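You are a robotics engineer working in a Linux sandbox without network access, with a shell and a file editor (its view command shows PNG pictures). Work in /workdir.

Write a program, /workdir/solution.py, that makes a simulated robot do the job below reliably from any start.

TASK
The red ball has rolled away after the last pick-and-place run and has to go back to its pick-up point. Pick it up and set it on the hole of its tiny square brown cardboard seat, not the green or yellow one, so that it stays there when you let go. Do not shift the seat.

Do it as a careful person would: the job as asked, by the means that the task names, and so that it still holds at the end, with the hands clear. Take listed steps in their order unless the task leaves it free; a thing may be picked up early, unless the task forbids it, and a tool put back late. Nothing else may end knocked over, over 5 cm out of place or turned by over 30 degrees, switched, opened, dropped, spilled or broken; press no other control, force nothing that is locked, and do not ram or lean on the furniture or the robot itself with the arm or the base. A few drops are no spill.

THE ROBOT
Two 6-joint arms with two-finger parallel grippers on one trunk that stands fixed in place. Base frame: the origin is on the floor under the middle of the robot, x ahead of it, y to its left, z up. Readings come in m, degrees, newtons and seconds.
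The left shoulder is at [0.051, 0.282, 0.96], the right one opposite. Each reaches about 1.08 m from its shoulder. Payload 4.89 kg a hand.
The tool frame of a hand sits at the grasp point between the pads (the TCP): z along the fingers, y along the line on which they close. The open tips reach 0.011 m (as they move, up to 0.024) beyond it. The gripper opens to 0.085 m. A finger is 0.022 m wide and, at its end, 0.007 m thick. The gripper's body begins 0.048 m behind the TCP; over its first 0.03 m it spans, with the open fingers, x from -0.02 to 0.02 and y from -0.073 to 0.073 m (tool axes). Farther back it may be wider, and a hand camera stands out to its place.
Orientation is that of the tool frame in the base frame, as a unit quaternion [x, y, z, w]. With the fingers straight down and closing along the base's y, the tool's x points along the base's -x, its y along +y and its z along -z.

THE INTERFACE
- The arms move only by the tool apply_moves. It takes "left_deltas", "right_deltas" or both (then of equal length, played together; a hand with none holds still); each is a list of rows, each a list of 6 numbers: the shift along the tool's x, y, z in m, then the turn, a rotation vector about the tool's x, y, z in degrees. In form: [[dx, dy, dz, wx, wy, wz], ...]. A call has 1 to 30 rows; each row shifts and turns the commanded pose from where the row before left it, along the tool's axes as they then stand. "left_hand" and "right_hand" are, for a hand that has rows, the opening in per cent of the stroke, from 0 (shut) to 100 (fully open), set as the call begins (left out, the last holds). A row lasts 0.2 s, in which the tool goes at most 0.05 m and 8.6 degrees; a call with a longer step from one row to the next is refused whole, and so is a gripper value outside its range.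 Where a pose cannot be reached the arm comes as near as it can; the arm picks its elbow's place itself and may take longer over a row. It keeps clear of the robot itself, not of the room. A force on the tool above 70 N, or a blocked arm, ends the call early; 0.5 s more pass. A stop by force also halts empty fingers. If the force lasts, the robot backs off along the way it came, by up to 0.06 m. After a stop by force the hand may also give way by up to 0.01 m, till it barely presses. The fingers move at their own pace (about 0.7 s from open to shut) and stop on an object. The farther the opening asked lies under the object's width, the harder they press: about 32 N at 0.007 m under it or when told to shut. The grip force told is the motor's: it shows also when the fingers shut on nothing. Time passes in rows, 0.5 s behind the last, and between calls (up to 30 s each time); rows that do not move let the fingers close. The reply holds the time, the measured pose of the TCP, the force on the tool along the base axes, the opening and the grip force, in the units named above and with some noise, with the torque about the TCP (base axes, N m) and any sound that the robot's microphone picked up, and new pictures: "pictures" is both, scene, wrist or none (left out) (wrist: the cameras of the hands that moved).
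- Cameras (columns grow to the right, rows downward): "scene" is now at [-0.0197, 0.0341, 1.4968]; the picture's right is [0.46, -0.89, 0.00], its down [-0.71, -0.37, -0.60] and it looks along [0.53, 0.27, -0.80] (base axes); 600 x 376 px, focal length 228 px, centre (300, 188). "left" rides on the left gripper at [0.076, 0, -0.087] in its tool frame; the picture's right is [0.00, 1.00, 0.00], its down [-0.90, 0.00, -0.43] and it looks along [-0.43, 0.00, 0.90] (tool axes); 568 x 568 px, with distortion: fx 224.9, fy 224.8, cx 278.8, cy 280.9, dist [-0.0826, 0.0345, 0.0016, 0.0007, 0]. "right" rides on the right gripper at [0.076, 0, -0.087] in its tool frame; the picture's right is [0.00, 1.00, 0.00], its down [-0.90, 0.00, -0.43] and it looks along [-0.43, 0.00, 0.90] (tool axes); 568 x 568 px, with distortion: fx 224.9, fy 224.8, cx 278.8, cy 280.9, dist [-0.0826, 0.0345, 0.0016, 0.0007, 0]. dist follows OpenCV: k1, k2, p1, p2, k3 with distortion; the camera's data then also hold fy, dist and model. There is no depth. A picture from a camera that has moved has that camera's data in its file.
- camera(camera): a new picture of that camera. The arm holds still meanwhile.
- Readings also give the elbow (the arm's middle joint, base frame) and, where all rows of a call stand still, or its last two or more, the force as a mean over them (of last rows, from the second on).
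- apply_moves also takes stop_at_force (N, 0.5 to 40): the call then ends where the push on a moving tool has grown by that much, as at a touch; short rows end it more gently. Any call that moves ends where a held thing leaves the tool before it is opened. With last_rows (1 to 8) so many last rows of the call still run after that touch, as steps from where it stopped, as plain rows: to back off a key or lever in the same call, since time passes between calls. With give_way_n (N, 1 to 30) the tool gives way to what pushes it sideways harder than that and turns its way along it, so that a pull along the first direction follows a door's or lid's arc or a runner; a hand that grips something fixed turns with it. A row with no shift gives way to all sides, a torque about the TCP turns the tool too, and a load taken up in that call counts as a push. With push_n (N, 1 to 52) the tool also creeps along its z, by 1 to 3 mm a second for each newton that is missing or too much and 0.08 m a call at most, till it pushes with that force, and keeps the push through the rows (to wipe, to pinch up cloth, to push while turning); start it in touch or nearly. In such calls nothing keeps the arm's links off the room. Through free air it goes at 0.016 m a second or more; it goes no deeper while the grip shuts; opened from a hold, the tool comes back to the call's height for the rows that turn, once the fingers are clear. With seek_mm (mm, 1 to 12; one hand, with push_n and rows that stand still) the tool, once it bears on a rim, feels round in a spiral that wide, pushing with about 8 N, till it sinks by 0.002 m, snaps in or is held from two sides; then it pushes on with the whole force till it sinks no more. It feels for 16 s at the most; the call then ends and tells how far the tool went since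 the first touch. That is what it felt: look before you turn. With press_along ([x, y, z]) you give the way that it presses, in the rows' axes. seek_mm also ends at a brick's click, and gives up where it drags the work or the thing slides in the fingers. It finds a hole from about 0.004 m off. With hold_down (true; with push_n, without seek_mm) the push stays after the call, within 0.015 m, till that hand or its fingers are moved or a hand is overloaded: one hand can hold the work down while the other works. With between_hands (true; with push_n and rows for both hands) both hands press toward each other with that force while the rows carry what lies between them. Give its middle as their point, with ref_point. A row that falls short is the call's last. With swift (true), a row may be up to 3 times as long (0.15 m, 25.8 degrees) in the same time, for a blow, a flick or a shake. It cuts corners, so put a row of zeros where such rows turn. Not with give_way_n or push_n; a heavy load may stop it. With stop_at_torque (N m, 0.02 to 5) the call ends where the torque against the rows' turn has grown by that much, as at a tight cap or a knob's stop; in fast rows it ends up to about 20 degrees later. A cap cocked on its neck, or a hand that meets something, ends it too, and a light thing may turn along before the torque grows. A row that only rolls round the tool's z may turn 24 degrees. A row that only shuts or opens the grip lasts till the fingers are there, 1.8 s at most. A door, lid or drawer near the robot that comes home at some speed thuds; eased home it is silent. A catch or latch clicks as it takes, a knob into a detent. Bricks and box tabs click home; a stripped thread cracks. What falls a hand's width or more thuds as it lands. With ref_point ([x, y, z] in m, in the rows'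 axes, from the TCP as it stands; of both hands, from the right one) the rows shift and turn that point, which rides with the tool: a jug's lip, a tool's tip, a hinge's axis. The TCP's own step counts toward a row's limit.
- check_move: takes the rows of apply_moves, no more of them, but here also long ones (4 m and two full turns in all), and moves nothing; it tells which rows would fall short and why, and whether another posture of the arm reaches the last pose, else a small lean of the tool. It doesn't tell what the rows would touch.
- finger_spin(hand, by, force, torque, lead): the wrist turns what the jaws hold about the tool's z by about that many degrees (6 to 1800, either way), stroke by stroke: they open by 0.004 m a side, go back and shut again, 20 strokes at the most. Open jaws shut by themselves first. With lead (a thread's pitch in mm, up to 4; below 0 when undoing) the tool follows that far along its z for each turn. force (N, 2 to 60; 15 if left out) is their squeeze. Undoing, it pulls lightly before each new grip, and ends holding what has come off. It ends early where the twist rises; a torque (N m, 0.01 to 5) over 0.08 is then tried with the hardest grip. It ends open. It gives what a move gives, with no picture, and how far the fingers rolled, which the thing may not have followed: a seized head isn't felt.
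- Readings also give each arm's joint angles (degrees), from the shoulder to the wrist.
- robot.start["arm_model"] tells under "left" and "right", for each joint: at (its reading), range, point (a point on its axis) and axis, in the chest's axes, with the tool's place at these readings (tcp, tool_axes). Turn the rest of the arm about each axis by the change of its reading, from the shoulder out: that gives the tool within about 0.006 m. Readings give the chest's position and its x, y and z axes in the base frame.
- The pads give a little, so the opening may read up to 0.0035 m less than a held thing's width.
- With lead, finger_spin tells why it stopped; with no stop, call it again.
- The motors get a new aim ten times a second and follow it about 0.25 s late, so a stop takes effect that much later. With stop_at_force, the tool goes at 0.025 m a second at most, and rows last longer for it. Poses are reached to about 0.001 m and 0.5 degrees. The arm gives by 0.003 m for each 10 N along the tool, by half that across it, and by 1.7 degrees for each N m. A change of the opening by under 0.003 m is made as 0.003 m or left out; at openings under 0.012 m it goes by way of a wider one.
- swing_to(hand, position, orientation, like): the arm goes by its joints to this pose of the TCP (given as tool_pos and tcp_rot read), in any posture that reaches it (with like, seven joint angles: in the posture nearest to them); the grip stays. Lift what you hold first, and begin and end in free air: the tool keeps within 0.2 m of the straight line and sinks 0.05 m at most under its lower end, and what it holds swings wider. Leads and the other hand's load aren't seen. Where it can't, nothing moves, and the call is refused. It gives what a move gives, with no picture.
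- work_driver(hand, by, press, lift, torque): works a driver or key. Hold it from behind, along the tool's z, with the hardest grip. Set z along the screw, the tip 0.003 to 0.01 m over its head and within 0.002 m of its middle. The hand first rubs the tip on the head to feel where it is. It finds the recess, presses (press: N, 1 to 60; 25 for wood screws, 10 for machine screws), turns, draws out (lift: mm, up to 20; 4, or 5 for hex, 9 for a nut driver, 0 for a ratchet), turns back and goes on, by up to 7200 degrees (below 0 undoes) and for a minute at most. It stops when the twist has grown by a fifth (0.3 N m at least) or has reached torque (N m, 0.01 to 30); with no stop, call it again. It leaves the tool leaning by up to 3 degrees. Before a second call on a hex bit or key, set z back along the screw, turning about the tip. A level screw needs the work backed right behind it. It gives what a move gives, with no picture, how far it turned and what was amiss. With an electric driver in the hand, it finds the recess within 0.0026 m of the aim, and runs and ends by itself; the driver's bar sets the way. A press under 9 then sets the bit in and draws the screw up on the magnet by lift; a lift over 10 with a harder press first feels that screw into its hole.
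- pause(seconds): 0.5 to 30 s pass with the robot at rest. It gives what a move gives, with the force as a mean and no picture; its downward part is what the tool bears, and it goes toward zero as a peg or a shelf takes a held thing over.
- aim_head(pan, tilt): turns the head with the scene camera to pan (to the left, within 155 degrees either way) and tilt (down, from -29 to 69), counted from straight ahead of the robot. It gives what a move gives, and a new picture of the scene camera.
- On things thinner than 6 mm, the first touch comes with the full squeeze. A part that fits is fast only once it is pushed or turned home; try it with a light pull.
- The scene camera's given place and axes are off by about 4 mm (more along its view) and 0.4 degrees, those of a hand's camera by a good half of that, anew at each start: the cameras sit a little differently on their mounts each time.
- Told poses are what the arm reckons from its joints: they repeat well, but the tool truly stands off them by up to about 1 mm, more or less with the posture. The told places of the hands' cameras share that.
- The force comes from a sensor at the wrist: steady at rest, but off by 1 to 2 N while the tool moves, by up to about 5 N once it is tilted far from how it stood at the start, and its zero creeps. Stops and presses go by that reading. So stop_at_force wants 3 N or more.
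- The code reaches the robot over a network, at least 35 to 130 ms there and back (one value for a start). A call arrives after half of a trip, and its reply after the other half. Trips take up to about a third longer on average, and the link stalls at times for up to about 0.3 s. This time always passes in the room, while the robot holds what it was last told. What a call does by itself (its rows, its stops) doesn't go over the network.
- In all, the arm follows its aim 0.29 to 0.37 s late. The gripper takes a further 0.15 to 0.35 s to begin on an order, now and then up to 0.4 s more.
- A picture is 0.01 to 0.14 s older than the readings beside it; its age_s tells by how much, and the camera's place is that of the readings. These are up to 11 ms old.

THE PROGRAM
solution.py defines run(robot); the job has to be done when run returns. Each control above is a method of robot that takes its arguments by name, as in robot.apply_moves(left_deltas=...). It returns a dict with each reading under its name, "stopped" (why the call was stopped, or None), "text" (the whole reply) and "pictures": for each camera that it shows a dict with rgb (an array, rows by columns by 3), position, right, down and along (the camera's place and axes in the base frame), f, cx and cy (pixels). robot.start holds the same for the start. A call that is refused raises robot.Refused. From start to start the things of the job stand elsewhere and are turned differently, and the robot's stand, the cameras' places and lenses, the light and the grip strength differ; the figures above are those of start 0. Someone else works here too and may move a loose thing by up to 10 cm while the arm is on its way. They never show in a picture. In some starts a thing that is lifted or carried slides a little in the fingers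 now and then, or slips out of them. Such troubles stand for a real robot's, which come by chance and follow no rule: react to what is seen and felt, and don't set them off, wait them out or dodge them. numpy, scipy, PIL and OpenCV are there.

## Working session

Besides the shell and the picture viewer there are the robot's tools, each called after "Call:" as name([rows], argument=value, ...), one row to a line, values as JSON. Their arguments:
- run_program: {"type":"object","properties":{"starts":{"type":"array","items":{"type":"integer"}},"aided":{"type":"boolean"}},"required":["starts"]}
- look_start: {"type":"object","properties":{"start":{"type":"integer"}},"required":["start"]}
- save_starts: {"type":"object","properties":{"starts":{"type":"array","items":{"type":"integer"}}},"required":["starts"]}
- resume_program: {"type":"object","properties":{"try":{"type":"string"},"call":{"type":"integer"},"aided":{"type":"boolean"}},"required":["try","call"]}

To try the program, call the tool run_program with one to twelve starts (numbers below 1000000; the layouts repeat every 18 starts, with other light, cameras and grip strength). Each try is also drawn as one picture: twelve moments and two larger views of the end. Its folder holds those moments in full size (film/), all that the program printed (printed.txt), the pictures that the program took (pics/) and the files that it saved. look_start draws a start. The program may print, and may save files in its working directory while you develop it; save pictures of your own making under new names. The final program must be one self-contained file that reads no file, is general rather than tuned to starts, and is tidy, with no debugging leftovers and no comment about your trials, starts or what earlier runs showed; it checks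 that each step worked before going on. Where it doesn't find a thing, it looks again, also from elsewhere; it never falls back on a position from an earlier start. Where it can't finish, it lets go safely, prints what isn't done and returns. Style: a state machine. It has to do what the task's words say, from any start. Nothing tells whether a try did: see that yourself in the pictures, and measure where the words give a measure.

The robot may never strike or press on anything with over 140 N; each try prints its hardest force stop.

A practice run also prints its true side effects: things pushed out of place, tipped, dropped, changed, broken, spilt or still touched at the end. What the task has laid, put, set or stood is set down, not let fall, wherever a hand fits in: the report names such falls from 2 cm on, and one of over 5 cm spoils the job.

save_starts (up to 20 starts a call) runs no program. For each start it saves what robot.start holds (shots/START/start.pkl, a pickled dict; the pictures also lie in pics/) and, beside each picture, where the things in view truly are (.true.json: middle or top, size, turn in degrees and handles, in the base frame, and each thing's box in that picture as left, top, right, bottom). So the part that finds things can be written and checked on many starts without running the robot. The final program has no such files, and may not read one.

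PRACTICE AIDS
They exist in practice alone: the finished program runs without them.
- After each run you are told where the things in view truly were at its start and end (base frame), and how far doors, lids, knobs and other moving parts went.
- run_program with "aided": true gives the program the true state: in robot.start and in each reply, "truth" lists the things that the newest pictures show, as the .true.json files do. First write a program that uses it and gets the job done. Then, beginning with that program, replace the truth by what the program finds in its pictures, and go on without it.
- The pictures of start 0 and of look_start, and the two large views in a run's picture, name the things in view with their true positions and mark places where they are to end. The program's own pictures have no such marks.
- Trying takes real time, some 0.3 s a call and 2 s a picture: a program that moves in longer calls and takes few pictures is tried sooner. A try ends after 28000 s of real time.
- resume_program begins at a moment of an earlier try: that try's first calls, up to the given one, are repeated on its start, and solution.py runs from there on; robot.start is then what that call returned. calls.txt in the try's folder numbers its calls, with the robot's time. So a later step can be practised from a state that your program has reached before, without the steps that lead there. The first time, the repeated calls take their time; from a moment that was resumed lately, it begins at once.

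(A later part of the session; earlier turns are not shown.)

```bash
cd /workdir && wc -l dev/core.py dev/tail.py && cat dev/core.py
```

```text
  595 dev/core.py
   26 dev/tail.py
  621 total
"""Set the red ball on the hole of its brown cardboard seat.

One hand does the job. It leans forward with its camera on top, which gives it
the longest reach and lets the camera look straight down on ball and seat. Both
are measured with that camera in the same attitude, so that the error of its
mount cancels; heights are found by a light touch.
"""
import cv2
import numpy as np
from scipy import ndimage
from scipy.spatial.transform import Rotation

# The things (m).
BALL_RADIUS = 0.0165
HOLE_WIDTH = 0.010
SEAT_HEIGHT = 0.006                     # of its top over the desk, roughly
SEATED = np.sqrt(BALL_RADIUS ** 2 - (HOLE_WIDTH / 2) ** 2)  # ball's middle over the seat's top

# The hand (m, degrees, newtons).
GRIP = np.array([-0.0015, 0.0, 0.015])  # where the ball's middle is held, in the tool frame
STROKE = 0.085
PICK_OPENING = 0.056
RELEASE_OPENING = 0.044
LEANS = np.arange(32, 47)
TOUCH_FORCE = 3.0

# Heights of the grip point over the desk (m).
SURVEY_HEIGHT = 0.20
CARRY_HEIGHT = 0.115

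UP = np.array([0.0, 0.0, 1.0])


class Trouble(Exception):
    """The job can't go on."""


class Interrupted(Exception):
    """A move ended before its goal."""


def unit(v):
    return v / np.linalg.norm(v, axis=-1, keepdims=True)


def apart(a, b):
    """Level distance between two points."""
    return np.linalg.norm((a - b)[..., :2], axis=-1)


def at_height(point, z):
    return np.array([point[0], point[1], z])


# ---------------------------------------------------------------- pictures

class View:
    """A picture with its camera's geometry."""

    def __init__(self, picture):
        self.rgb = picture["rgb"].astype(np.float32)
        self.origin = np.array(picture["position"], float)
        self.axes = np.array([picture["right"], picture["down"], picture["along"]], float)
        self.matrix = np.array([[picture["f"], 0, picture["cx"]],
                                [0, picture.get("fy", picture["f"]), picture["cy"]],
                                [0, 0, 1.0]])
        self.dist = np.array(picture.get("dist", np.zeros(5)), float)

    def slopes(self, points):
        """Rightward and downward slope of the lines of sight to the points."""
        local = ((points - self.origin) @ self.axes.T).astype(np.float32)
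        depth = np.maximum(local[..., 2], 1e-3)
        return np.clip(local[..., 0] / depth, -3, 3), np.clip(local[..., 1] / depth, -3, 3)

    def sample(self, points):
        """Colours seen at a two-dimensional array of points; black outside the picture."""
        x, y = self.slopes(points)
        k1, k2, p1, p2, k3 = self.dist.astype(np.float32)
        (fx, _, cx), (_, fy, cy), _ = self.matrix.astype(np.float32)
        r2 = x * x + y * y
        gain = 1 + r2 * (k1 + r2 * (k2 + r2 * k3))
        columns = cx + fx * (x * gain + 2 * p1 * x * y + p2 * (r2 + 2 * x * x))
        rows = cy + fy * (y * gain + 2 * p2 * x * y + p1 * (r2 + 2 * y * y))
        return cv2.remap(self.rgb, columns, rows, cv2.INTER_LINEAR)

    def rays(self, pixels):
        flat = cv2.undistortPoints(np.array(pixels, float).reshape(-1, 1, 2), self.matrix, self.dist)
        return unit(np.c_[flat[:, 0], np.ones(len(flat))] @ self.axes)

    def beyond_fingers(self, points):
        """Which points a hand's camera sees above the fingers and what they hold."""
        return self.slopes(points)[1] < 0.03

    def slide_to(self, point, z):
        """The point at height z on the line of sight to this one."""
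        ray = point - self.origin
        return self.origin + ray * (z - self.origin[2]) / ray[2]


def triangulate(views, points):
    """Where the lines of sight from the views to their points meet, and by how much they miss."""
    across = [np.eye(3) - np.outer(ray, ray)
              for ray in (unit(p - v.origin) for v, p in zip(views, points))]
    meet = np.linalg.solve(sum(across), sum(a @ v.origin for a, v in zip(across, views)))
    return meet, max(np.linalg.norm(a @ (meet - v.origin)) for a, v in zip(across, views))


def redness(rgb):
    return (rgb[..., 0] - rgb[..., 1:].max(-1)) / (rgb[..., 0] + 10)


def fit_cone(rays, weights=1.0):
    """Axis and half angle of the cone that the unit rays lie on."""
    weights = np.broadcast_to(weights, len(rays))
    normal = np.linalg.lstsq(rays * weights[:, None], weights, rcond=None)[0]
    return unit(normal), np.arccos(min(1 / np.linalg.norm(normal), 1))


def cone_misses(rays, cone):
    return np.abs(np.arccos(np.clip(rays @ cone[0], -1, 1)) - cone[1])


def red_outline(view, cone, span):
    """Rays to where red ends on spokes round the cone's axis, and how sharply it ends there."""
    axis, half = cone
    pixel = 1 / view.matrix[0, 0]
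    turns = np.linspace(0, 2 * np.pi, 72, endpoint=False)
    angles = half + np.linspace(-1, 1, 41) * max(span * half, 2.5 * pixel)
    first = unit(np.cross(axis, view.axes[0]))
    spokes = np.outer(np.cos(turns), first) + np.outer(np.sin(turns), np.cross(axis, first))
    rays = axis * np.cos(angles)[:, None] + spokes[:, None] * np.sin(angles)[:, None]
    rgb = ndimage.gaussian_filter1d(view.sample(view.origin + rays), 0.7, axis=0, mode="wrap")
    per_pixel = pixel / (angles[1] - angles[0])
    rise = per_pixel * ndimage.gaussian_filter1d(rgb[..., 1] - 0.35 * rgb[..., 0], 0.8 * per_pixel,
                                                 axis=1, order=1, mode="nearest")
    inward = np.maximum(np.arange(len(angles)) - round(2 * per_pixel), 0)
    rise *= redness(rgb)[:, inward] > 0.4
    return rays[np.arange(len(turns)), rise.argmax(1)], np.clip(rise.max(1), 0, 15)


def fit_ball(view, cone):
    """The ball's middle from its outline, and the share of that outline which is round."""
    pixel = 1 / view.matrix[0, 0]
    for span in (0.5, 0.2, 0.12):
        if not 1.5 * pixel < cone[1] < 0.4:
            return None
        rays, sharpness = red_outline(view, cone, span)
        slack = max(0.02 * cone[1], 0.4 * pixel)
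        guesses = [fit_cone(rays[(start + np.array(steps)) % len(rays)])
                   for start in range(0, len(rays), 2)
                   for steps in ((0, 24, 48), (0, 10, 41), (0, 14, 28))]
        cone = max(guesses, key=lambda c: sharpness @ (cone_misses(rays, c) < slack))
        for _ in range(4):
            weights = np.sqrt(sharpness) * np.clip(1 - (cone_misses(rays, cone) / 2.5 / slack) ** 2, 0, 1)
            if np.count_nonzero(weights) < 15:
                return None
            cone = fit_cone(rays, weights)
    roundness = np.mean((sharpness > 2) & (cone_misses(rays, cone) < 2 * slack))
    pale_rim = 0.5 * pixel
    return view.origin + cone[0] * BALL_RADIUS / np.sin(cone[1] + pale_rim), roundness


def red_balls(view):
    """(middle, roundness) of every red patch, taken as a ball of the known size."""
    rgb = cv2.GaussianBlur(view.rgb, (0, 0), 0.7)
    red = ((redness(rgb) > 0.5) & (rgb[..., 0] > 35)).astype(np.uint8)
    contours = cv2.findContours(red, cv2.RETR_EXTERNAL, cv2.CHAIN_APPROX_NONE)[0]
    fits = [fit_ball(view, fit_cone(view.rays(c))) for c in contours if cv2.contourArea(c) >= 10]
    return [fit for fit in fits if fit]


def level_grid(centre, half, cell, turn=0.0):
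    """A level square of points round the centre, turned by that many radians."""
    steps = np.arange(-round(half / cell), round(half / cell) + 1) * cell
    cos, sin = np.cos(turn), np.sin(turn)
    return centre + steps[:, None, None] * [cos, sin, 0] + steps[None, :, None] * [-sin, cos, 0]


def side_means(image, offset, width, length):
    """For each cell, the means over the four sides of a square round it (sizes in cells)."""
    across, along = cv2.blur(image, (length, width)), cv2.blur(image, (width, length))
    return np.array([np.roll(across, offset, 0), np.roll(across, -offset, 0),
                     np.roll(along, offset, 1), np.roll(along, -offset, 1)])


def seat_likeness(view, points):
    """On a grid of millimetres: how much an even brown square frame stands out on all sides."""
    log = np.log(view.sample(points) + 8)
    tint = cv2.GaussianBlur(log[..., 0] - log[..., 1], (0, 0), 1)
    frame, squares, yellow = (side_means(x, 8, 3, 19) for x in (tint, tint ** 2, log[..., 1] - log[..., 2]))
    mean = frame.mean(0)
    unevenness = np.sqrt(np.maximum(squares.mean(0) - mean ** 2, 0))
    likeness = (frame - side_means(tint, 15, 3, 25)).min(0) - unevenness
    brown = (mean > 0.1) & (mean < 0.6) & (yellow.min(0) > 0.1)
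    return np.where(brown & view.beyond_fingers(points), likeness, 0).astype(np.float32)


def find_seat(views, centre, half):
    """The place near the centre, at its height, where all the views show the seat; or None."""
    best, place = 0.045, None
    for turn in np.radians(np.arange(0, 90, 15)):
        points = level_grid(centre, half, 0.001, turn)
        maps = [seat_likeness(view, points) for view in views]
        agreed = np.min([cv2.dilate(m, np.ones((5, 5))) for m in maps], axis=0)
        peak = np.unravel_index((agreed + 0.1 * sum(maps)).argmax(), agreed.shape)
        if agreed[peak] > best:
            best, place = agreed[peak], points[peak]
    return place


def fit_hole(view, near):
    """The middle of the square hole close to this point, at its height; or None."""
    best, place = 0.1, None
    cell = HOLE_WIDTH / 40
    for turn in np.radians(np.arange(0, 90, 5)):
        points = level_grid(near, 0.012, cell, turn)
        log = np.log(view.sample(points) + 8)
        edges = np.linalg.norm(side_means(log, 23, 5, 33) - side_means(log, 17, 5, 33), axis=-1)
        contrast = np.exp(np.log(edges + 0.01).mean(0)) * (apart(points, near) < 0.005)
        peak = np.unravel_index(contrast.argmax(), contrast.shape)
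        if contrast[peak] > best:
            best, place = contrast[peak], points[peak]
    return place


# ---------------------------------------------------------------- arms

def attitude(lean, heading):
    """Tool axes with the fingers leaning toward the heading (degrees) and the camera on top."""
    return Rotation.from_euler("yz", [-lean, heading], degrees=True).as_matrix() @ np.diag([1.0, -1.0, -1.0])


def turn_between(start, end):
    """Rotation vector, in the base frame, from one set of axes to another."""
    return Rotation.from_matrix(end @ start.T).as_rotvec()


def tip_depth(axes, opening):
    """How far the lowest corner of the finger tips lies under the grip point."""
    reach = 0.024 - 0.013 * (max(opening - 0.01, 0) / (STROKE - 0.01)) ** 2.2
    corners = np.array([[0.011, 0, reach], [-0.011, 0, reach]])
    return -((corners - GRIP) @ axes[2]).min()


class Chain:
    """The joints of one arm. Poses are those of the grip point."""

    def __init__(self, start, side):
        model = start["arm_model"][side]
        chest, chest_axes = np.array(start["chest position"]), np.array(start["chest axes"])
        self.used = [i for i, (low, high) in enumerate(model["range"]) if high > low]
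        self.home = np.radians(model["at"])[self.used]
        self.limits = np.radians(model["range"])[self.used]
        self.points = np.array(model["point"])[self.used] @ chest_axes + chest
        self.pivots = unit(np.array(model["axis"])[self.used] @ chest_axes)
        self.axes = Rotation.from_matrix((np.array(model["tool_axes"]) @ chest_axes).T).as_matrix()
        self.grip = np.array(model["tcp"]) @ chest_axes + chest + self.axes @ GRIP

    def forward(self, joints):
        """Grip point, tool axes, and a point on and the direction of each joint's axis."""
        turn, shift, points, pivots = np.eye(3), np.zeros(3), [], []
        own_turns = Rotation.from_rotvec(self.pivots * (joints - self.home)[:, None]).as_matrix()
        for point, pivot, own in zip(self.points, self.pivots, own_turns):
            points.append(turn @ point + shift)
            pivots.append(turn @ pivot)
            shift = shift + turn @ (point - own @ point)
            turn = turn @ own
        return turn @ self.grip + shift, turn @ self.axes, np.array(points), np.array(pivots)

    def solve(self, point, axes):
        """Joint angles for a pose with room to the joints' limits and a bent elbow; or None."""
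        joints = self.home.copy()
        for _ in range(40):
            now, now_axes, points, pivots = self.forward(joints)
            error = np.r_[point - now, 0.1 * turn_between(now_axes, axes)]
            if np.linalg.norm(error) < 1e-4:
                break
            slopes = np.r_[np.cross(pivots, now - points).T, 0.1 * pivots.T]
            step = np.linalg.solve(slopes.T @ slopes + 1e-5 * np.eye(6), slopes.T @ error)
            joints[:5] += step[:5] * min(1, 0.4 / np.abs(step[:5]).max())
            joints[:5] = np.clip(joints[:5], *self.limits[:5].T)
            joints[5] = (joints[5] + step[5] + np.pi) % (2 * np.pi) - np.pi
        else:
            return None
        room = np.minimum(joints - self.limits[:, 0], self.limits[:, 1] - joints)
        return joints if (room > np.radians([3, 3, 12, 3, 3, 3])).all() else None


class Arm:
    """One arm: its readings, moves, fingers and camera."""

    def __init__(self, robot, side):
        self.robot, self.side = robot, side
        self.inward = 1 if side == "right" else -1
        self.chain = Chain(robot.start, side)
        self.reading = robot.start

    def read(self, name):
        return self.reading[f"{self.side}_{name}"]

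    @property
    def axes(self):
        return Rotation.from_quat(self.read("tcp_rot")).as_matrix()

    @property
    def point(self):
        return np.array(self.read("tool_pos")) + self.axes @ GRIP

    def heading_to(self, point):
        """The heading (degrees) in which this arm reaches farthest toward the point."""
        way = point - self.chain.points[0]
        return np.degrees(np.arctan2(way[1], way[0])) + 6 * self.inward

    def reaching(self, point):
        """The most upright working attitude in which the point is reached; or None."""
        for lean in LEANS:
            axes = attitude(lean, self.heading_to(point))
            if self.chain.solve(point, axes) is not None:
                return axes
        return None

    def look(self):
        return View(self.robot.camera(camera=self.side)["pictures"][self.side])

    def play(self, rows, **options):
        self.reading = self.robot.apply_moves(**{f"{self.side}_deltas": rows}, **options)
        return self.reading["stopped"]

    def set_fingers(self, opening):
        self.play([[0.0] * 6] * 2, **{f"{self.side}_hand": 100 * opening / STROKE})

    def rows_to(self, point, axes, step):
        """Rows that take the grip point along a straight line and turn the tool within its joints' range."""
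        start, start_axes = self.point, self.axes
        joints = np.radians(self.read("joint angles"))[self.chain.used]
        turn = turn_between(start_axes, axes)
        if np.linalg.norm(turn) < 0.3:
            def axes_at(share):
                return Rotation.from_rotvec(turn * share).as_matrix() @ start_axes
            swing = np.linalg.norm(turn)
        else:
            goal = self.chain.solve(point, axes)
            if goal is None:
                raise Interrupted("the pose is out of reach")

            def axes_at(share):
                return axes if share == 1 else self.chain.forward(joints + (goal - joints) * share)[1]
            samples = [axes_at(share) for share in np.linspace(0, 1, 21)]
            swing = 20 * max(np.linalg.norm(turn_between(a, b)) for a, b in zip(samples, samples[1:]))
        count = int(np.ceil(max(np.linalg.norm(point - start) / step, np.degrees(swing) / 7.5, 1)))
        rows, tcp, tcp_axes = [], start - start_axes @ GRIP, start_axes
        for index in range(1, count + 1):
            next_axes = axes_at(index / count)
            next_tcp = start + (point - start) * index / count - next_axes @ GRIP
            shift, spin = next_tcp - tcp, np.degrees(turn_between(tcp_axes, next_axes))
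            rows.append(np.r_[shift @ tcp_axes, spin @ tcp_axes].tolist())
            tcp, tcp_axes = next_tcp, next_axes
        return rows

    def travel(self, point, axes, step, **options):
        """Move; return why the move was stopped, or None."""
        rows = self.rows_to(point, self.axes if axes is None else axes, step)
        for first in range(0, len(rows), 30):
            stopped = self.play(rows[first:first + 30], **options)
            if stopped:
                return stopped
        return None

    def move(self, point, axes=None, step=0.03):
        """Move through free air and check the arrival."""
        stopped = self.travel(point, axes, step)
        if stopped or np.linalg.norm(self.point - point) > 0.01:
            raise Interrupted(stopped or "the hand fell short of its goal")

    def feel(self, point, axes=None, step=0.0008):
        """Move slowly; return whether a touch ended the move."""
        return bool(self.travel(point, axes, step, stop_at_force=TOUCH_FORCE))

    def park(self):
        """Draw back toward the trunk, then to the arm's own side."""
        back = np.array([0.38, self.point[1], max(self.point[2], 1.0)])
        self.move(back)
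        self.move(np.array([0.38, -0.35 * self.inward, 1.05]))


# ---------------------------------------------------------------- the job

class Job:
    """The state machine. Each state is a method that returns the next state, or None at the end."""

    def __init__(self, robot):
        self.robot = robot
        self.arm, self.idle = Arm(robot, "right"), Arm(robot, "left")
        self.desk = None        # height of the desk
        self.ball = None        # middle of the ball where it lies
        self.seat = None        # middle of the hole's top
        self.axes = None        # attitude of the hand at the seat

    def run(self):
        state, visits = self.spot_ball, {}
        while state:
            visits[state] = visits.get(state, 0) + 1
            if visits[state] > 10:
                raise Trouble(f"no progress in step {state.__name__}")
            try:
                state = state()
            except (Interrupted, self.robot.Refused) as reason:
                print(f"{state.__name__}: {reason}")
                state = self.regroup

    # -- what is seen and felt

    def holding(self):
        return abs(self.arm.read("width") - 2 * BALL_RADIUS) < 0.005 and self.arm.read("gripper_force") > 5

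    def ball_in(self, views):
        """The best sighting of the ball lying within reach, or None."""
        low, high = (0.6, 0.9) if self.desk is None else (self.desk - 0.03, self.desk + 0.09)
        found = [(roundness - 0.3 * np.linalg.norm(middle - view.origin), middle)
                 for view in views for middle, roundness in red_balls(view)
                 if roundness > 0.78 and low < middle[2] < high and np.hypot(*middle[:2]) < 1.25]
        return max(found, key=lambda item: item[0])[1] if found else None

    def ball_near(self, point, within):
        """The ball as the hand's camera shows it within that distance of the point, or None."""
        found = [(roundness, middle) for middle, roundness in red_balls(self.arm.look())
                 if roundness > 0.45 and apart(middle, point) < within and abs(middle[2] - point[2]) < 0.025]
        return max(found, key=lambda item: item[0])[1] if found else None

    def hover(self, point, height):
        """Bring the hand over the point, at that height over the desk."""
        goal = at_height(point, self.desk + height)
        axes = self.arm.reaching(goal)
        if axes is None:
            raise Interrupted("the place is out of reach")
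        self.arm.move(goal, axes)

    def rise(self):
        """Leave the things on the desk behind, going up and a little back along the fingers."""
        lift = self.desk + CARRY_HEIGHT - self.arm.point[2]
        if lift > 0.003:
            self.arm.travel(self.arm.point + lift * (UP - 0.5 * self.arm.axes[:, 2] * [1, 1, 0]), None, 0.015)

    # -- states

    def spot_ball(self):
        """Find the ball with the head and the hands."""
        ball = self.ball_in([self.arm.look(), self.idle.look()])
        for pan, tilt in ((0, 48), (-25, 52), (25, 52), (0, 65), (0, 35)):
            if ball is None:
                ball = self.ball_in([View(self.robot.aim_head(pan=pan, tilt=tilt)["pictures"]["scene"])])
        if ball is None:
            raise Trouble("the red ball is nowhere to be seen")
        self.ball = ball
        if self.desk is None:
            self.desk = ball[2] - BALL_RADIUS
            self.idle.park()
        return self.approach_ball if self.seat is not None else self.spot_seat

    def spot_seat(self):
        """Look for the seat from pairs of places over the free desk where the ball lies."""
        for ahead, aside in ((0.03, 0), (0.13, 0), (-0.1, 0), (0.05, -0.15), (0.0, 0.1)):
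            views = []
            for shift in (-0.04, 0.04):
                self.hover(self.ball + [ahead, aside + shift, 0], SURVEY_HEIGHT)
                views.append(self.arm.look())
            ball = self.ball_in(views)
            if ball is not None:
                self.ball, self.desk = ball, ball[2] - BALL_RADIUS
            self.seat = find_seat(views, at_height(views[0].origin + [0.2, 0, 0], self.desk + SEAT_HEIGHT), 0.35)
            if self.seat is not None:
                return self.choose_hand
        raise Trouble("the brown seat is nowhere to be seen")

    def choose_hand(self):
        """Keep the hand unless the other one reaches the seat much more upright."""
        place = self.seat + SEATED * UP
        own, other = (arm.reaching(place) for arm in (self.arm, self.idle))
        if own is None and other is None:
            raise Trouble("the seat is out of reach")
        if own is None or (other is not None and own[2, 2] - other[2, 2] > 0.06):
            self.arm.park()
            self.arm, self.idle = self.idle, self.arm
        self.axes = self.arm.reaching(place)
        return self.approach_ball

    def approach_ball(self):
        """Come down over the ball by sight."""
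        self.arm.set_fingers(PICK_OPENING)
        self.hover(self.ball - [0.02, 0, 0], CARRY_HEIGHT + 0.01)
        ball = self.ball_near(self.ball, 0.2)
        if ball is None:
            return self.regroup
        moved, self.ball = apart(ball, self.ball), ball
        return self.approach_ball if moved > 0.03 else self.grasp

    def grasp(self):
        """Straddle the ball, feel for the desk, and shut the fingers at the ball's height."""
        arm = self.arm
        lean = np.degrees(np.arccos(-self.axes[2, 2]))
        axes = attitude(lean, arm.heading_to(self.ball))
        for height in (0.045, 0.012):
            arm.move(self.ball + height * UP, axes, step=0.015)
            ball = self.ball_near(self.ball, 0.006)
            if ball is None:
                return self.regroup
            self.ball = ball
        if arm.feel(self.ball - 0.02 * UP, axes):
            self.ball[2] = arm.point[2] - tip_depth(axes, PICK_OPENING) + BALL_RADIUS
        arm.move(self.ball, axes, step=0.004)
        if self.ball_near(self.ball, 0.005) is None:
            return self.regroup
        arm.set_fingers(0)
        return self.carry if self.holding() else self.regroup

    def carry(self):
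        """Take the ball over the things on the desk, to just short of the seat."""
        self.rise()
        if not self.holding():
            return self.regroup
        self.arm.move(at_height(self.seat - 0.08 * self.ahead(), self.desk + CARRY_HEIGHT), self.axes, step=0.02)
        return self.aim if self.holding() else self.regroup

    def ahead(self):
        return unit(self.axes[:, 2] * [1, 1, 0])

    def aim(self):
        """Measure the hole from two sides, looking past the held ball."""
        views, holes = [], []
        for aside in (-0.02, 0.02):
            self.arm.move(self.seat - 0.055 * self.ahead() + aside * self.axes[:, 1] + 0.075 * UP, self.axes, step=0.015)
            views.append(self.arm.look())
            seat = find_seat(views[-1:], self.seat, 0.04)
            holes.append(None if seat is None else fit_hole(views[-1], seat))
        if any(hole is None for hole in holes):
            raise Trouble("the seat's hole is not to be seen")
        self.seat, miss = triangulate(views, holes)
        return self.set_down if self.holding() else self.regroup

    def set_down(self):
        """Centre the ball, wherever it sits in the fingers, over the hole and lower it to a touch."""
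        arm = self.arm
        place = self.seat + SEATED * UP
        offset = np.zeros(3)
        for height in (0.018, 0.009, 0.009, 0.009):
            arm.move(place + height * UP - offset, self.axes, step=0.012)
            ball = self.ball_near(arm.point, 0.025)
            if ball is None or not self.holding():
                return self.regroup
            offset = ball - arm.point
            if height < 0.01 and apart(ball, place) < 0.0008:
                break
        touched = arm.feel(place - 0.008 * UP - offset, self.axes, step=0.0005)
        ball = self.ball_near(arm.point, 0.025)
        if ball is None or not self.holding():
            return self.regroup
        if touched and apart(ball, place) < 0.0018:
            return self.release
        arm.move(arm.point + 0.01 * UP, self.axes, step=0.005)
        return self.set_down

    def release(self):
        """Open the fingers a little and draw the hand away."""
        self.arm.set_fingers(RELEASE_OPENING)
        self.arm.move(self.arm.point + 0.035 * UP - 0.01 * self.ahead(), self.axes, step=0.007)
        return self.verify

    def verify(self):
        """See that the ball rests on the hole, and still does with the hand clear."""
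        place = self.seat + SEATED * UP
        seated = self.ball_near(place, 0.003) is not None
        self.rise()
        self.robot.pause(seconds=1.5)
        if not seated or self.ball_near(place, 0.004) is None:
            return self.regroup
        self.arm.move(at_height(place - 0.15 * self.ahead(), self.desk + SURVEY_HEIGHT))
        print("Done: the red ball rests on its seat.")
        return None

    def regroup(self):
        """Get clear of the desk and take up the job from what is in the hand."""
        if not self.holding():
            self.arm.set_fingers(PICK_OPENING)
        self.rise()
        if self.holding():
            return self.carry
        self.robot.pause(seconds=2)
        return self.spot_ball


def run(robot):
    try:
        Job(robot).run()
    except Trouble as reason:
        print(f"Not done: the red ball is not on its seat, because {reason}.")
```

```bash
cd /workdir && cat dev/tail.py && ls runs && cat dev/vis.py
```

```text
# ---- development trace (not part of the final program)
import functools as _ft
_f = open('dbg.txt', 'w')
np.set_printoptions(precision=4, suppress=True, linewidth=200)
def _log(*a): print(*a, file=_f, flush=True)
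def _short(x):
    if isinstance(x, np.ndarray): return str(x) if x.size <= 6 else f'<{x.shape}>'
    if isinstance(x, (tuple, list)): return '(' + ','.join(_short(y) for y in x[:4]) + ')'
    if isinstance(x, float): return f'{x:.4f}'
    if x is None or isinstance(x, (bool, int, str, np.bool_)): return str(x)[:70]
    return getattr(x, '__name__', '.')
def _trace(owner, name, after=None):
    fn = getattr(owner, name) if isinstance(owner, type) else owner[name]
    @_ft.wraps(fn)
    def w(*a, **k):
        r = fn(*a, **k)
        _log(' ', name, ' '.join(_short(x) for x in a[1:]), '->', _short(r), after(*a) if after else '')
        return r
    setattr(owner, name, w) if isinstance(owner, type) else owner.__setitem__(name, w)
_st = lambda arm, *a: f"{arm.side[0]} at {arm.point} F{arm.read('force')} w{arm.read('width')} t{arm.reading['time_s']} {arm.reading.get('sound', '')}"
_trace(Arm, 'travel', _st); _trace(Arm, 'set_fingers', _st)
for _n in ('find_seat', 'fit_hole', 'triangulate'): _trace(globals(), _n)
for _n, _v in list(vars(Job).items()):
    if callable(_v) and _n[0] != '_' and _n not in ('run', 'holding', 'ahead', 'hover', 'rise'): _trace(Job, _n)
002_start0
002_start3
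003_start0
003_start3
004_start1
004_start13
004_start2
004_start4
004_start5
004_start6
004_start8
004_start9
import numpy as np, cv2, json, pickle, glob
from PIL import Image
def loadpic(path):
    d=json.load(open(path[:-4]+'.json')); d={k:(np.array(v) if isinstance(v,list) else v) for k,v in d.items()}
    d['rgb']=np.array(Image.open(path).convert('RGB')); return d
def project(pic,P):
    Q=(np.asarray(P)-pic['position'])@np.array([pic['right'],pic['down'],pic['along']]).T
    x,y=Q[...,0]/Q[...,2],Q[...,1]/Q[...,2]
    k1,k2,p1,p2,k3=pic.get('dist',np.zeros(5)); r=x*x+y*y; g=1+r*(k1+r*(k2+r*k3))
    xd=x*g+2*p1*x*y+p2*(r+2*x*x); yd=y*g+p1*(r+2*y*y)+2*p2*x*y
    return np.stack([pic['cx']+pic['f']*xd,pic['cy']+pic.get('fy',pic['f'])*yd],-1)
def top(pic,c,half,res,z):
    n=int(round(half/res)); g=np.arange(-n,n+1)*res
    X,Y=np.meshgrid(c[0]-g,c[1]-g,indexing='ij')
    uv=project(pic,np.stack([X,Y,np.full_like(X,z)],-1)).astype(np.float32)
    return cv2.remap(pic['rgb'],uv[...,0],uv[...,1],cv2.INTER_CUBIC)
def logs(pat='../runs/00[34]_start*'):
    for d in sorted(glob.glob(pat)):
        log=pickle.load(open(d+'/log.pkl','rb'))
        out=[]
        for tag,r,last in log:
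            hand=list(r['pictures'])[0]; T={t['name']:t for t in r['truth']}
            out.append(dict(tag=tag,pic=r['pictures'][hand],T=T,last=last,hand=hand))
        yield d.split('/')[-1],out
```

Call:
run_program(starts=[0,3,2])

```text
start 0: the program ran to its end; ended at 56 s after 38 calls; force stops 0; side effects: none; picture: runs/005_start0/film.png
truly, at the start (base frame, m): red ball middle [0.577, -0.007, 0.766], turned -15.0 degrees; brown ball seat top [0.916, 0.056, 0.757], turned -48.0 degrees; lamp shade middle [0.626, 0.446, 1.127], turned to -0.0 degrees (shut 0.0, open -35.0); right mouse button middle [0.732, -0.191, 0.774], slid to -0.0 (shut 0.0, open 0.001); mouse wheel middle [0.736, -0.178, 0.773], turned to 0.0 degrees (shut 0.0, open 360.0); left mouse button middle [0.736, -0.165, 0.774], slid to -0.0 (shut 0.0, open 0.001); computer mouse middle [0.71, -0.175, 0.766], turned -98.0 degrees; cardboard chute middle [0.655, -0.006, 0.792], turned -90.0 degrees; white power cable middle [0.76, 0.329, 0.753]; duct tape roll middle [0.782, 0.006, 0.777], turned -90.0 degrees; lamp arm middle [0.793, 0.541, 1.189], turned to -0.0 degrees (shut 0.0, open 30.0); beige computer lid middle [0.976, -0.085, 0.781], turned -112.0 degrees; green mini computer middle [0.976, -0.085, 0.763], turned -112.0 degrees; binder clip middle [0.904, 0.004, 0.76], turned -70.0 degrees; binder clip jaw middle [0.905, 0.004, 0.761], turned to -0.0 degrees (shut 0.0, open 28.0); cardboard sheet middle [0.783, 0.073, 0.751], turned -92.0 degrees
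truly, at the end (base frame, m): red ball middle [0.916, 0.055, 0.773], turned -24.0 degrees; brown ball seat top [0.916, 0.055, 0.757], turned -48.0 degrees; duct tape roll middle [0.782, 0.006, 0.777], turned -90.0 degrees; cardboard chute middle [0.655, -0.006, 0.792], turned -90.0 degrees; binder clip jaw middle [0.905, 0.004, 0.761], turned to -0.0 degrees (shut 0.0, open 28.0); cardboard sheet middle [0.783, 0.072, 0.751], turned -92.0 degrees; binder clip middle [0.904, 0.004, 0.76], turned -70.0 degrees; left mouse button middle [0.736, -0.165, 0.774], slid to -0.0 (shut 0.0, open 0.001); white card middle [0.897, 0.007, 0.753], turned -144.0 degrees; mouse wheel middle [0.736, -0.178, 0.773], turned to 0.0 degrees (shut 0.0, open 360.0); right mouse button middle [0.732, -0.191, 0.774], slid to -0.0 (shut 0.0, open 0.001); upper clip handle middle [0.933, 0.014, 0.759], turned to -0.0 degrees (shut 0.0, open 145.0); brown ball seat middle [0.916, 0.055, 0.755], turned -48.0 degrees; computer mouse middle [0.71, -0.175, 0.766], turned -98.0 degrees; monitor screen middle [1.04, 0.044, 0.95], turned to -0.0 degrees (shut 0.0, open 16.0); beige computer lid middle [0.976, -0.085, 0.781], turned -112.0 degrees
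truly, parts that move: lamp shade turns from 0 (shut) to -35 (open) degrees: -0 at the start, -0 to -0 on the way, -0 at the end; right mouse button slides from 0 (shut) to 1 (open) mm: -0 at the start, -0 to -0 on the way, -0 at the end; mouse wheel turns from 0 (shut) to 360 (open) degrees: 0 at the start, 0 to 0 on the way, 0 at the end; left mouse button slides from 0 (shut) to 1 (open) mm: -0 at the start, -0 to -0 on the way, -0 at the end; lamp arm turns from 0 (shut) to 30 (open) degrees: -0 at the start, -0 to -0 on the way, -0 at the end; binder clip jaw turns from 0 (shut) to 28 (open) degrees: -0 at the start, -0 to -0 on the way, -0 at the end; upper clip handle turns from 0 (shut) to 145 (open) degrees: 0 at the start, 0 to 0 on the way, -0 at the end; lower clip handle turns from 0 (shut) to 176 (open) degrees: 0 at the start, 0 to 0 on the way, 0 at the end
Done: the red ball rests on its seat.

start 3: the program ran to its end; ended at 61 s after 38 calls; force stops 0; side effects: none; picture: runs/005_start3/film.png
truly, at the start (base frame, m): red ball middle [0.717, -0.152, 0.766], turned -122.0 degrees; brown ball seat top [1.066, -0.094, 0.757], turned -48.0 degrees; lamp shade middle [0.776, 0.296, 1.127], turned to -0.0 degrees (shut 0.0, open -35.0); computer mouse middle [0.86, -0.325, 0.766], turned -98.0 degrees; right mouse button middle [0.882, -0.341, 0.774], slid to -0.0 (shut 0.0, open 0.001); left mouse button middle [0.886, -0.315, 0.774], slid to -0.0 (shut 0.0, open 0.001); cardboard chute middle [0.805, -0.156, 0.792], turned -90.0 degrees; white power cable middle [0.91, 0.179, 0.753]
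truly, at the end (base frame, m): red ball middle [1.066, -0.094, 0.773], turned -127.0 degrees; brown ball seat top [1.066, -0.094, 0.757], turned -48.0 degrees; duct tape roll middle [0.932, -0.144, 0.777], turned -90.0 degrees; cardboard chute middle [0.805, -0.156, 0.792], turned -90.0 degrees; cardboard sheet middle [0.933, -0.077, 0.751], turned -92.0 degrees; binder clip jaw middle [1.055, -0.146, 0.761], turned to -0.0 degrees (shut 0.0, open 28.0); binder clip middle [1.054, -0.146, 0.76], turned -70.0 degrees; white card middle [1.047, -0.143, 0.753], turned -144.0 degrees; left mouse button middle [0.886, -0.315, 0.774], slid to -0.0 (shut 0.0, open 0.001); brown ball seat middle [1.066, -0.094, 0.755], turned -48.0 degrees; upper clip handle middle [1.083, -0.135, 0.759], turned to -0.0 degrees (shut 0.0, open 145.0); right mouse button middle [0.882, -0.341, 0.774], slid to -0.0 (shut 0.0, open 0.001); lower clip handle middle [1.083, -0.135, 0.754], turned to 0.0 degrees (shut 0.0, open 176.0); computer mouse middle [0.86, -0.325, 0.766], turned -98.0 degrees; monitor screen middle [1.189, -0.106, 0.95], turned to -0.0 degrees (shut 0.0, open 16.0); beige computer lid middle [1.127, -0.234, 0.781], turned -112.0 degrees
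truly, parts that move: lamp shade turns from 0 (shut) to -35 (open) degrees: -0 at the start, -0 to -0 on the way, -0 at the end; right mouse button slides from 0 (shut) to 1 (open) mm: -0 at the start, -0 to -0 on the way, -0 at the end; left mouse button slides from 0 (shut) to 1 (open) mm: -0 at the start, -0 to -0 on the way, -0 at the end; upper clip handle turns from 0 (shut) to 145 (open) degrees: 0 at the start, 0 to 0 on the way, -0 at the end; mouse wheel turns from 0 (shut) to 360 (open) degrees: 0 at the start, 0 to 0 on the way, 0 at the end; binder clip jaw turns from 0 (shut) to 28 (open) degrees: -0 at the start, -0 to -0 on the way, -0 at the end; lower clip handle turns from 0 (shut) to 176 (open) degrees: 0 at the start, 0 to 0 on the way, 0 at the end; monitor screen turns from 0 (shut) to 16 (open) degrees: -0 at the start, -0 to -0 on the way, -0 at the end
Done: the red ball rests on its seat.

start 2: the program crashed; ended at 24 s after 16 calls; force stops 0; side effects: none; picture: runs/005_start2/film.png
truly, at the start (base frame, m): red ball middle [0.669, 0.049, 0.766], turned -149.0 degrees; brown ball seat top [1.016, 0.056, 0.757], turned -48.0 degrees; computer mouse middle [0.81, -0.175, 0.766], turned -98.0 degrees; right mouse button middle [0.832, -0.191, 0.774], slid to -0.0 (shut 0.0, open 0.001); mouse wheel middle [0.836, -0.178, 0.773], turned to 0.0 degrees (shut 0.0, open 360.0); left mouse button middle [0.836, -0.165, 0.774], slid to -0.0 (shut 0.0, open 0.001); lamp shade middle [0.726, 0.446, 1.127], turned to -0.0 degrees (shut 0.0, open -35.0); cardboard chute middle [0.755, -0.006, 0.792], turned -90.0 degrees; duct tape roll middle [0.882, 0.006, 0.777], turned -90.0 degrees
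truly, at the end (base frame, m): red ball middle [0.669, 0.049, 0.766], turned -149.0 degrees; brown ball seat top [1.016, 0.056, 0.757], turned -48.0 degrees; cardboard chute middle [0.755, -0.006, 0.792], turned -90.0 degrees; duct tape roll middle [0.882, 0.006, 0.777], turned -90.0 degrees; cardboard sheet middle [0.883, 0.072, 0.751], turned -92.0 degrees; computer mouse middle [0.81, -0.175, 0.766], turned -98.0 degrees; left mouse button middle [0.836, -0.165, 0.774], slid to -0.0 (shut 0.0, open 0.001); mouse wheel middle [0.836, -0.178, 0.773], turned to 0.0 degrees (shut 0.0, open 360.0); right mouse button middle [0.832, -0.191, 0.774], slid to -0.0 (shut 0.0, open 0.001); lamp shade middle [0.726, 0.446, 1.127], turned to -0.0 degrees (shut 0.0, open -35.0); white card middle [0.997, 0.007, 0.753], turned -144.0 degrees; white power cable middle [0.86, 0.329, 0.753]; binder clip middle [1.004, 0.004, 0.76], turned -70.0 degrees; binder clip jaw middle [1.005, 0.004, 0.761], turned to -0.0 degrees (shut 0.0, open 28.0); brown ball seat middle [1.016, 0.056, 0.755], turned -48.0 degrees; three-pin coupler middle [0.964, 0.26, 0.751], turned -50.0 degrees
truly, parts that move: right mouse button slides from 0 (shut) to 1 (open) mm: -0 at the start, -0 to -0 on the way, -0 at the end; mouse wheel turns from 0 (shut) to 360 (open) degrees: 0 at the start, 0 to 0 on the way, 0 at the end; left mouse button slides from 0 (shut) to 1 (open) mm: -0 at the start, -0 to -0 on the way, -0 at the end; lamp shade turns from 0 (shut) to -35 (open) degrees: -0 at the start, -0 to -0 on the way, -0 at the end; binder clip jaw turns from 0 (shut) to 28 (open) degrees: -0 at the start, -0 to -0 on the way, -0 at the end; upper clip handle turns from 0 (shut) to 145 (open) degrees: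 0 at the start, 0 to 0 on the way, 0 at the end; lower clip handle turns from 0 (shut) to 176 (open) degrees: 0 at the start, 0 to 0 on the way, 0 at the end
choose_hand: the hand fell short of its goal
Traceback (most recent call last):
  File "solution.py", line 593, in run
    Job(robot).run()
    ~~~~~~~~~~~~~~^^
  File "solution.py", line 406, in run
    state = state()
  File "solution.py", line 613, in w
    r = fn(*a, **k)
  File "solution.py", line 500, in grasp
    lean = np.degrees(np.arccos(-self.axes[2, 2]))
                                 ~~~~~~~~~^^^^^^
TypeError: 'NoneType' object is not subscriptable
```

```bash
cd /workdir && cat runs/005_start0/dbg.txt; echo; cat runs/005_start2/dbg.txt; cat runs/005_start2/calls.txt | cut -c1-200
```

```text
  ball_in (.,.) -> [ 0.5791 -0.004   0.7712] 
  travel [0.38   0.2508 1.0448] None 0.0300 -> None l at [0.3796 0.2506 1.0451] F[0.0, -0.1, 0.0] w0.0851 t3.0 
  travel [0.38 0.35 1.05] None 0.0300 -> None l at [0.3801 0.3505 1.0507] F[-0.5, -0.4, 0.2] w0.0851 t4.4 
  spot_ball  -> spot_seat 
  travel [ 0.6091 -0.044   0.9547] <(3, 3)> 0.0300 -> None r at [ 0.6087 -0.0441  0.9549] F[-0.8, -0.3, -0.9] w0.0851 t9.1 
  travel [0.6091 0.036  0.9547] <(3, 3)> 0.0300 -> None r at [0.609  0.0361 0.9547] F[-0.7, -0.6, -1.2] w0.0851 t10.5 
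  ball_in (.,.) -> [ 0.5796 -0.0043  0.7652] 
  find_seat [ 0.8185 -0.0365  0.7547] 0.3500 -> [0.9189 0.0597 0.7547] 
  spot_seat  -> choose_hand 
  choose_hand  -> approach_ball 
  set_fingers 0.0560 -> None r at [0.609  0.036  0.9547] F[-0.3, -0.5, -1.2] w0.0563 t14.8 
  travel [ 0.5596 -0.0043  0.8737] <(3, 3)> 0.0300 -> None r at [ 0.5604 -0.0043  0.8733] F[-0.7, 1.1, -1.3] w0.056 t16.3 
  ball_near [ 0.5796 -0.0043  0.7652] 0.2000 -> [ 0.5793 -0.0046  0.7641] 
  approach_ball  -> grasp 
  travel [ 0.5793 -0.0046  0.8091] <(3, 3)> 0.0150 -> None r at [ 0.5788 -0.0047  0.8086] F[-1.8, -0.1, -0.9] w0.0563 t18.2 
  ball_near [ 0.5793 -0.0046  0.7641] 0.0060 -> [ 0.5788 -0.005   0.7646] 
  travel [ 0.5788 -0.005   0.7766] <(3, 3)> 0.0150 -> None r at [ 0.5786 -0.0048  0.7769] F[-0.4, 0.1, -0.1] w0.056 t19.6 
  ball_near [ 0.5788 -0.005   0.7646] 0.0060 -> [ 0.5785 -0.0051  0.7645] 
  travel [ 0.5785 -0.0051  0.7445] <(3, 3)> 0.0008 -> stopped in row 27 (right hand): the force on the tool changed by as mu r at [ 0.579  -0.0043  0.7583] F[0.1, 0.7, 0.2] w0.0563 t25.7 
  travel [ 0.5785 -0.0051  0.7659] <(3, 3)> 0.0040 -> None r at [ 0.5783 -0.0051  0.7659] F[-0.9, 0.1, -1.2] w0.0563 t26.8 
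  ball_near [ 0.5785 -0.0051  0.7659] 0.0050 -> [ 0.5786 -0.0051  0.7642] 
  set_fingers 0 -> None r at [ 0.5782 -0.0048  0.7663] F[-0.6, -0.4, -1.3] w0.0328 t28.6 
  grasp  -> carry 
  travel [ 0.56   -0.0229  0.8637] None 0.0150 -> None r at [ 0.5601 -0.0233  0.8632] F[-1.0, 1.7, -1.1] w0.0328 t30.7 
  travel [0.8535 0.0136 0.8637] <(3, 3)> 0.0200 -> None r at [0.8535 0.015  0.8649] F[-0.4, 1.1, -0.7] w0.0328 t34.4 
  carry  -> aim 
  travel [0.8624 0.0443 0.8297] <(3, 3)> 0.0150 -> None r at [0.8623 0.0438 0.8301] F[-0.4, -0.1, -1.0] w0.0328 t35.8 
  find_seat [0.9189 0.0597 0.7547] 0.0400 -> [0.9168 0.0573 0.7547] 
  fit_hole [0.9168 0.0573 0.7547] -> [0.9189 0.0577 0.7547] 
  travel [0.8855 0.0116 0.8297] <(3, 3)> 0.0150 -> None r at [0.8861 0.0119 0.8296] F[-0.4, 0.0, -1.2] w0.0328 t37.3 
  find_seat [0.9189 0.0597 0.7547] 0.0400 -> [0.9154 0.0577 0.7547] 
  fit_hole [0.9154 0.0577 0.7547] -> [0.9185 0.0579 0.7547] 
  triangulate ([0.9189 0.0577 0.7547],[0.9185 0.0579 0.7547]) -> ([0.9183 0.0575 0.7572],0.0001) 
  aim  -> set_down 
  travel [0.9183 0.0575 0.7909] <(3, 3)> 0.0120 -> None r at [0.9182 0.0566 0.7913] F[-1.4, 0.0, -1.1] w0.0328 t39.3 
  ball_near [0.9182 0.0566 0.7913] 0.0250 -> [0.9178 0.0574 0.7908] 
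  travel [0.9186 0.0567 0.7824] <(3, 3)> 0.0120 -> None r at [0.919  0.0573 0.7826] F[-0.3, -0.1, -1.0] w0.0328 t40.4 
  ball_near [0.919  0.0573 0.7826] 0.0250 -> [0.9185 0.0577 0.7815] 
  travel [0.9187 0.0572 0.7661] <(3, 3)> 0.0005 -> stopped in row 25 (right hand): the force on the tool changed by as mu r at [0.9178 0.0563 0.7719] F[0.2, 0.2, 0.5] w0.0328 t46.3 
  ball_near [0.9178 0.0563 0.7719] 0.0250 -> [0.9172 0.0566 0.7712] 
  set_down  -> release 
  set_fingers 0.0440 -> None r at [0.9178 0.0563 0.7719] F[0.0, 0.4, -0.5] w0.0437 t48.0 
  travel [0.9096 0.0505 0.8069] <(3, 3)> 0.0070 -> None r at [0.9098 0.0511 0.8063] F[-0.2, 0.5, -0.9] w0.044 t49.9 
  release  -> verify 
  ball_near [0.9183 0.0575 0.7729] 0.0030 -> [0.9176 0.0571 0.7705] 
  travel [0.8973 0.0423 0.8637] None 0.0150 -> None r at [0.8972 0.0423 0.8645] F[-0.9, 0.1, -1.1] w0.044 t51.6 
  ball_near [0.9183 0.0575 0.7729] 0.0040 -> [0.918  0.0576 0.7692] 
  travel [ 0.7957 -0.0289  0.9487] None 0.0300 -> None r at [ 0.7964 -0.0285  0.948 ] F[-0.9, 0.3, -1.2] w0.0437 t55.7 
  verify  -> None 

  ball_in (.,.) -> [0.6622 0.0421 0.777 ] 
  travel [0.38   0.2188 1.0367] None 0.0300 -> None l at [0.3798 0.2188 1.0367] F[-0.1, -0.1, -0.1] w0.0852 t2.1 
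  travel [0.38 0.35 1.05] None 0.0300 -> None l at [0.38   0.3493 1.0508] F[0.1, 0.1, -0.2] w0.0852 t3.8 
  spot_ball  -> spot_seat 
  travel [0.6922 0.0021 0.9605] <(3, 3)> 0.0300 -> None r at [0.6918 0.0024 0.9602] F[-0.2, 0.5, 0.5] w0.0852 t8.5 
  travel [0.6922 0.0821 0.9605] <(3, 3)> 0.0300 -> None r at [0.6921 0.0815 0.9603] F[-0.2, 0.1, 0.0] w0.0852 t9.8 
  ball_in (.,.) -> [0.6746 0.0489 0.7682] 
  find_seat [0.9001 0.0097 0.7577] 0.3500 -> [1.0196 0.0557 0.7577] 
  spot_seat  -> choose_hand 
  travel [0.38   0.0815 1.    ] None 0.0300 -> None r at [0.4281 0.0797 0.9932] F[0.2, 0.5, 0.5] w0.0852 t16.1 
  set_fingers 0.0560 -> None r at [0.4282 0.0797 0.9932] F[0.3, 0.2, 0.1] w0.0564 t17.8 
  regroup  -> spot_ball 
  ball_in (.,.) -> [0.6706 0.0498 0.7749] 
  spot_ball  -> approach_ball 
  set_fingers 0.0560 -> None r at [0.4282 0.0797 0.9932] F[0.1, 0.1, 0.4] w0.0564 t21.8 
  travel [0.6506 0.0498 0.8767] <(3, 3)> 0.0300 -> None r at [0.6511 0.0492 0.876 ] F[-0.2, 0.5, 0.6] w0.0564 t24.3 
  ball_near [0.6706 0.0498 0.7749] 0.2000 -> [0.6743 0.0488 0.7662] 
  approach_ball  -> grasp 
1 0.1 s camera
2 0.2 s camera
3 2.1 s apply_moves
4 3.8 s apply_moves
5 8.5 s apply_moves
6 8.5 s camera
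7 9.8 s apply_moves
8 9.9 s camera
9 16.1 s apply_moves
10 17.8 s apply_moves
11 20.4 s pause
12 20.4 s camera
13 20.5 s camera
14 21.8 s apply_moves
15 24.3 s apply_moves
16 24.4 s camera
```

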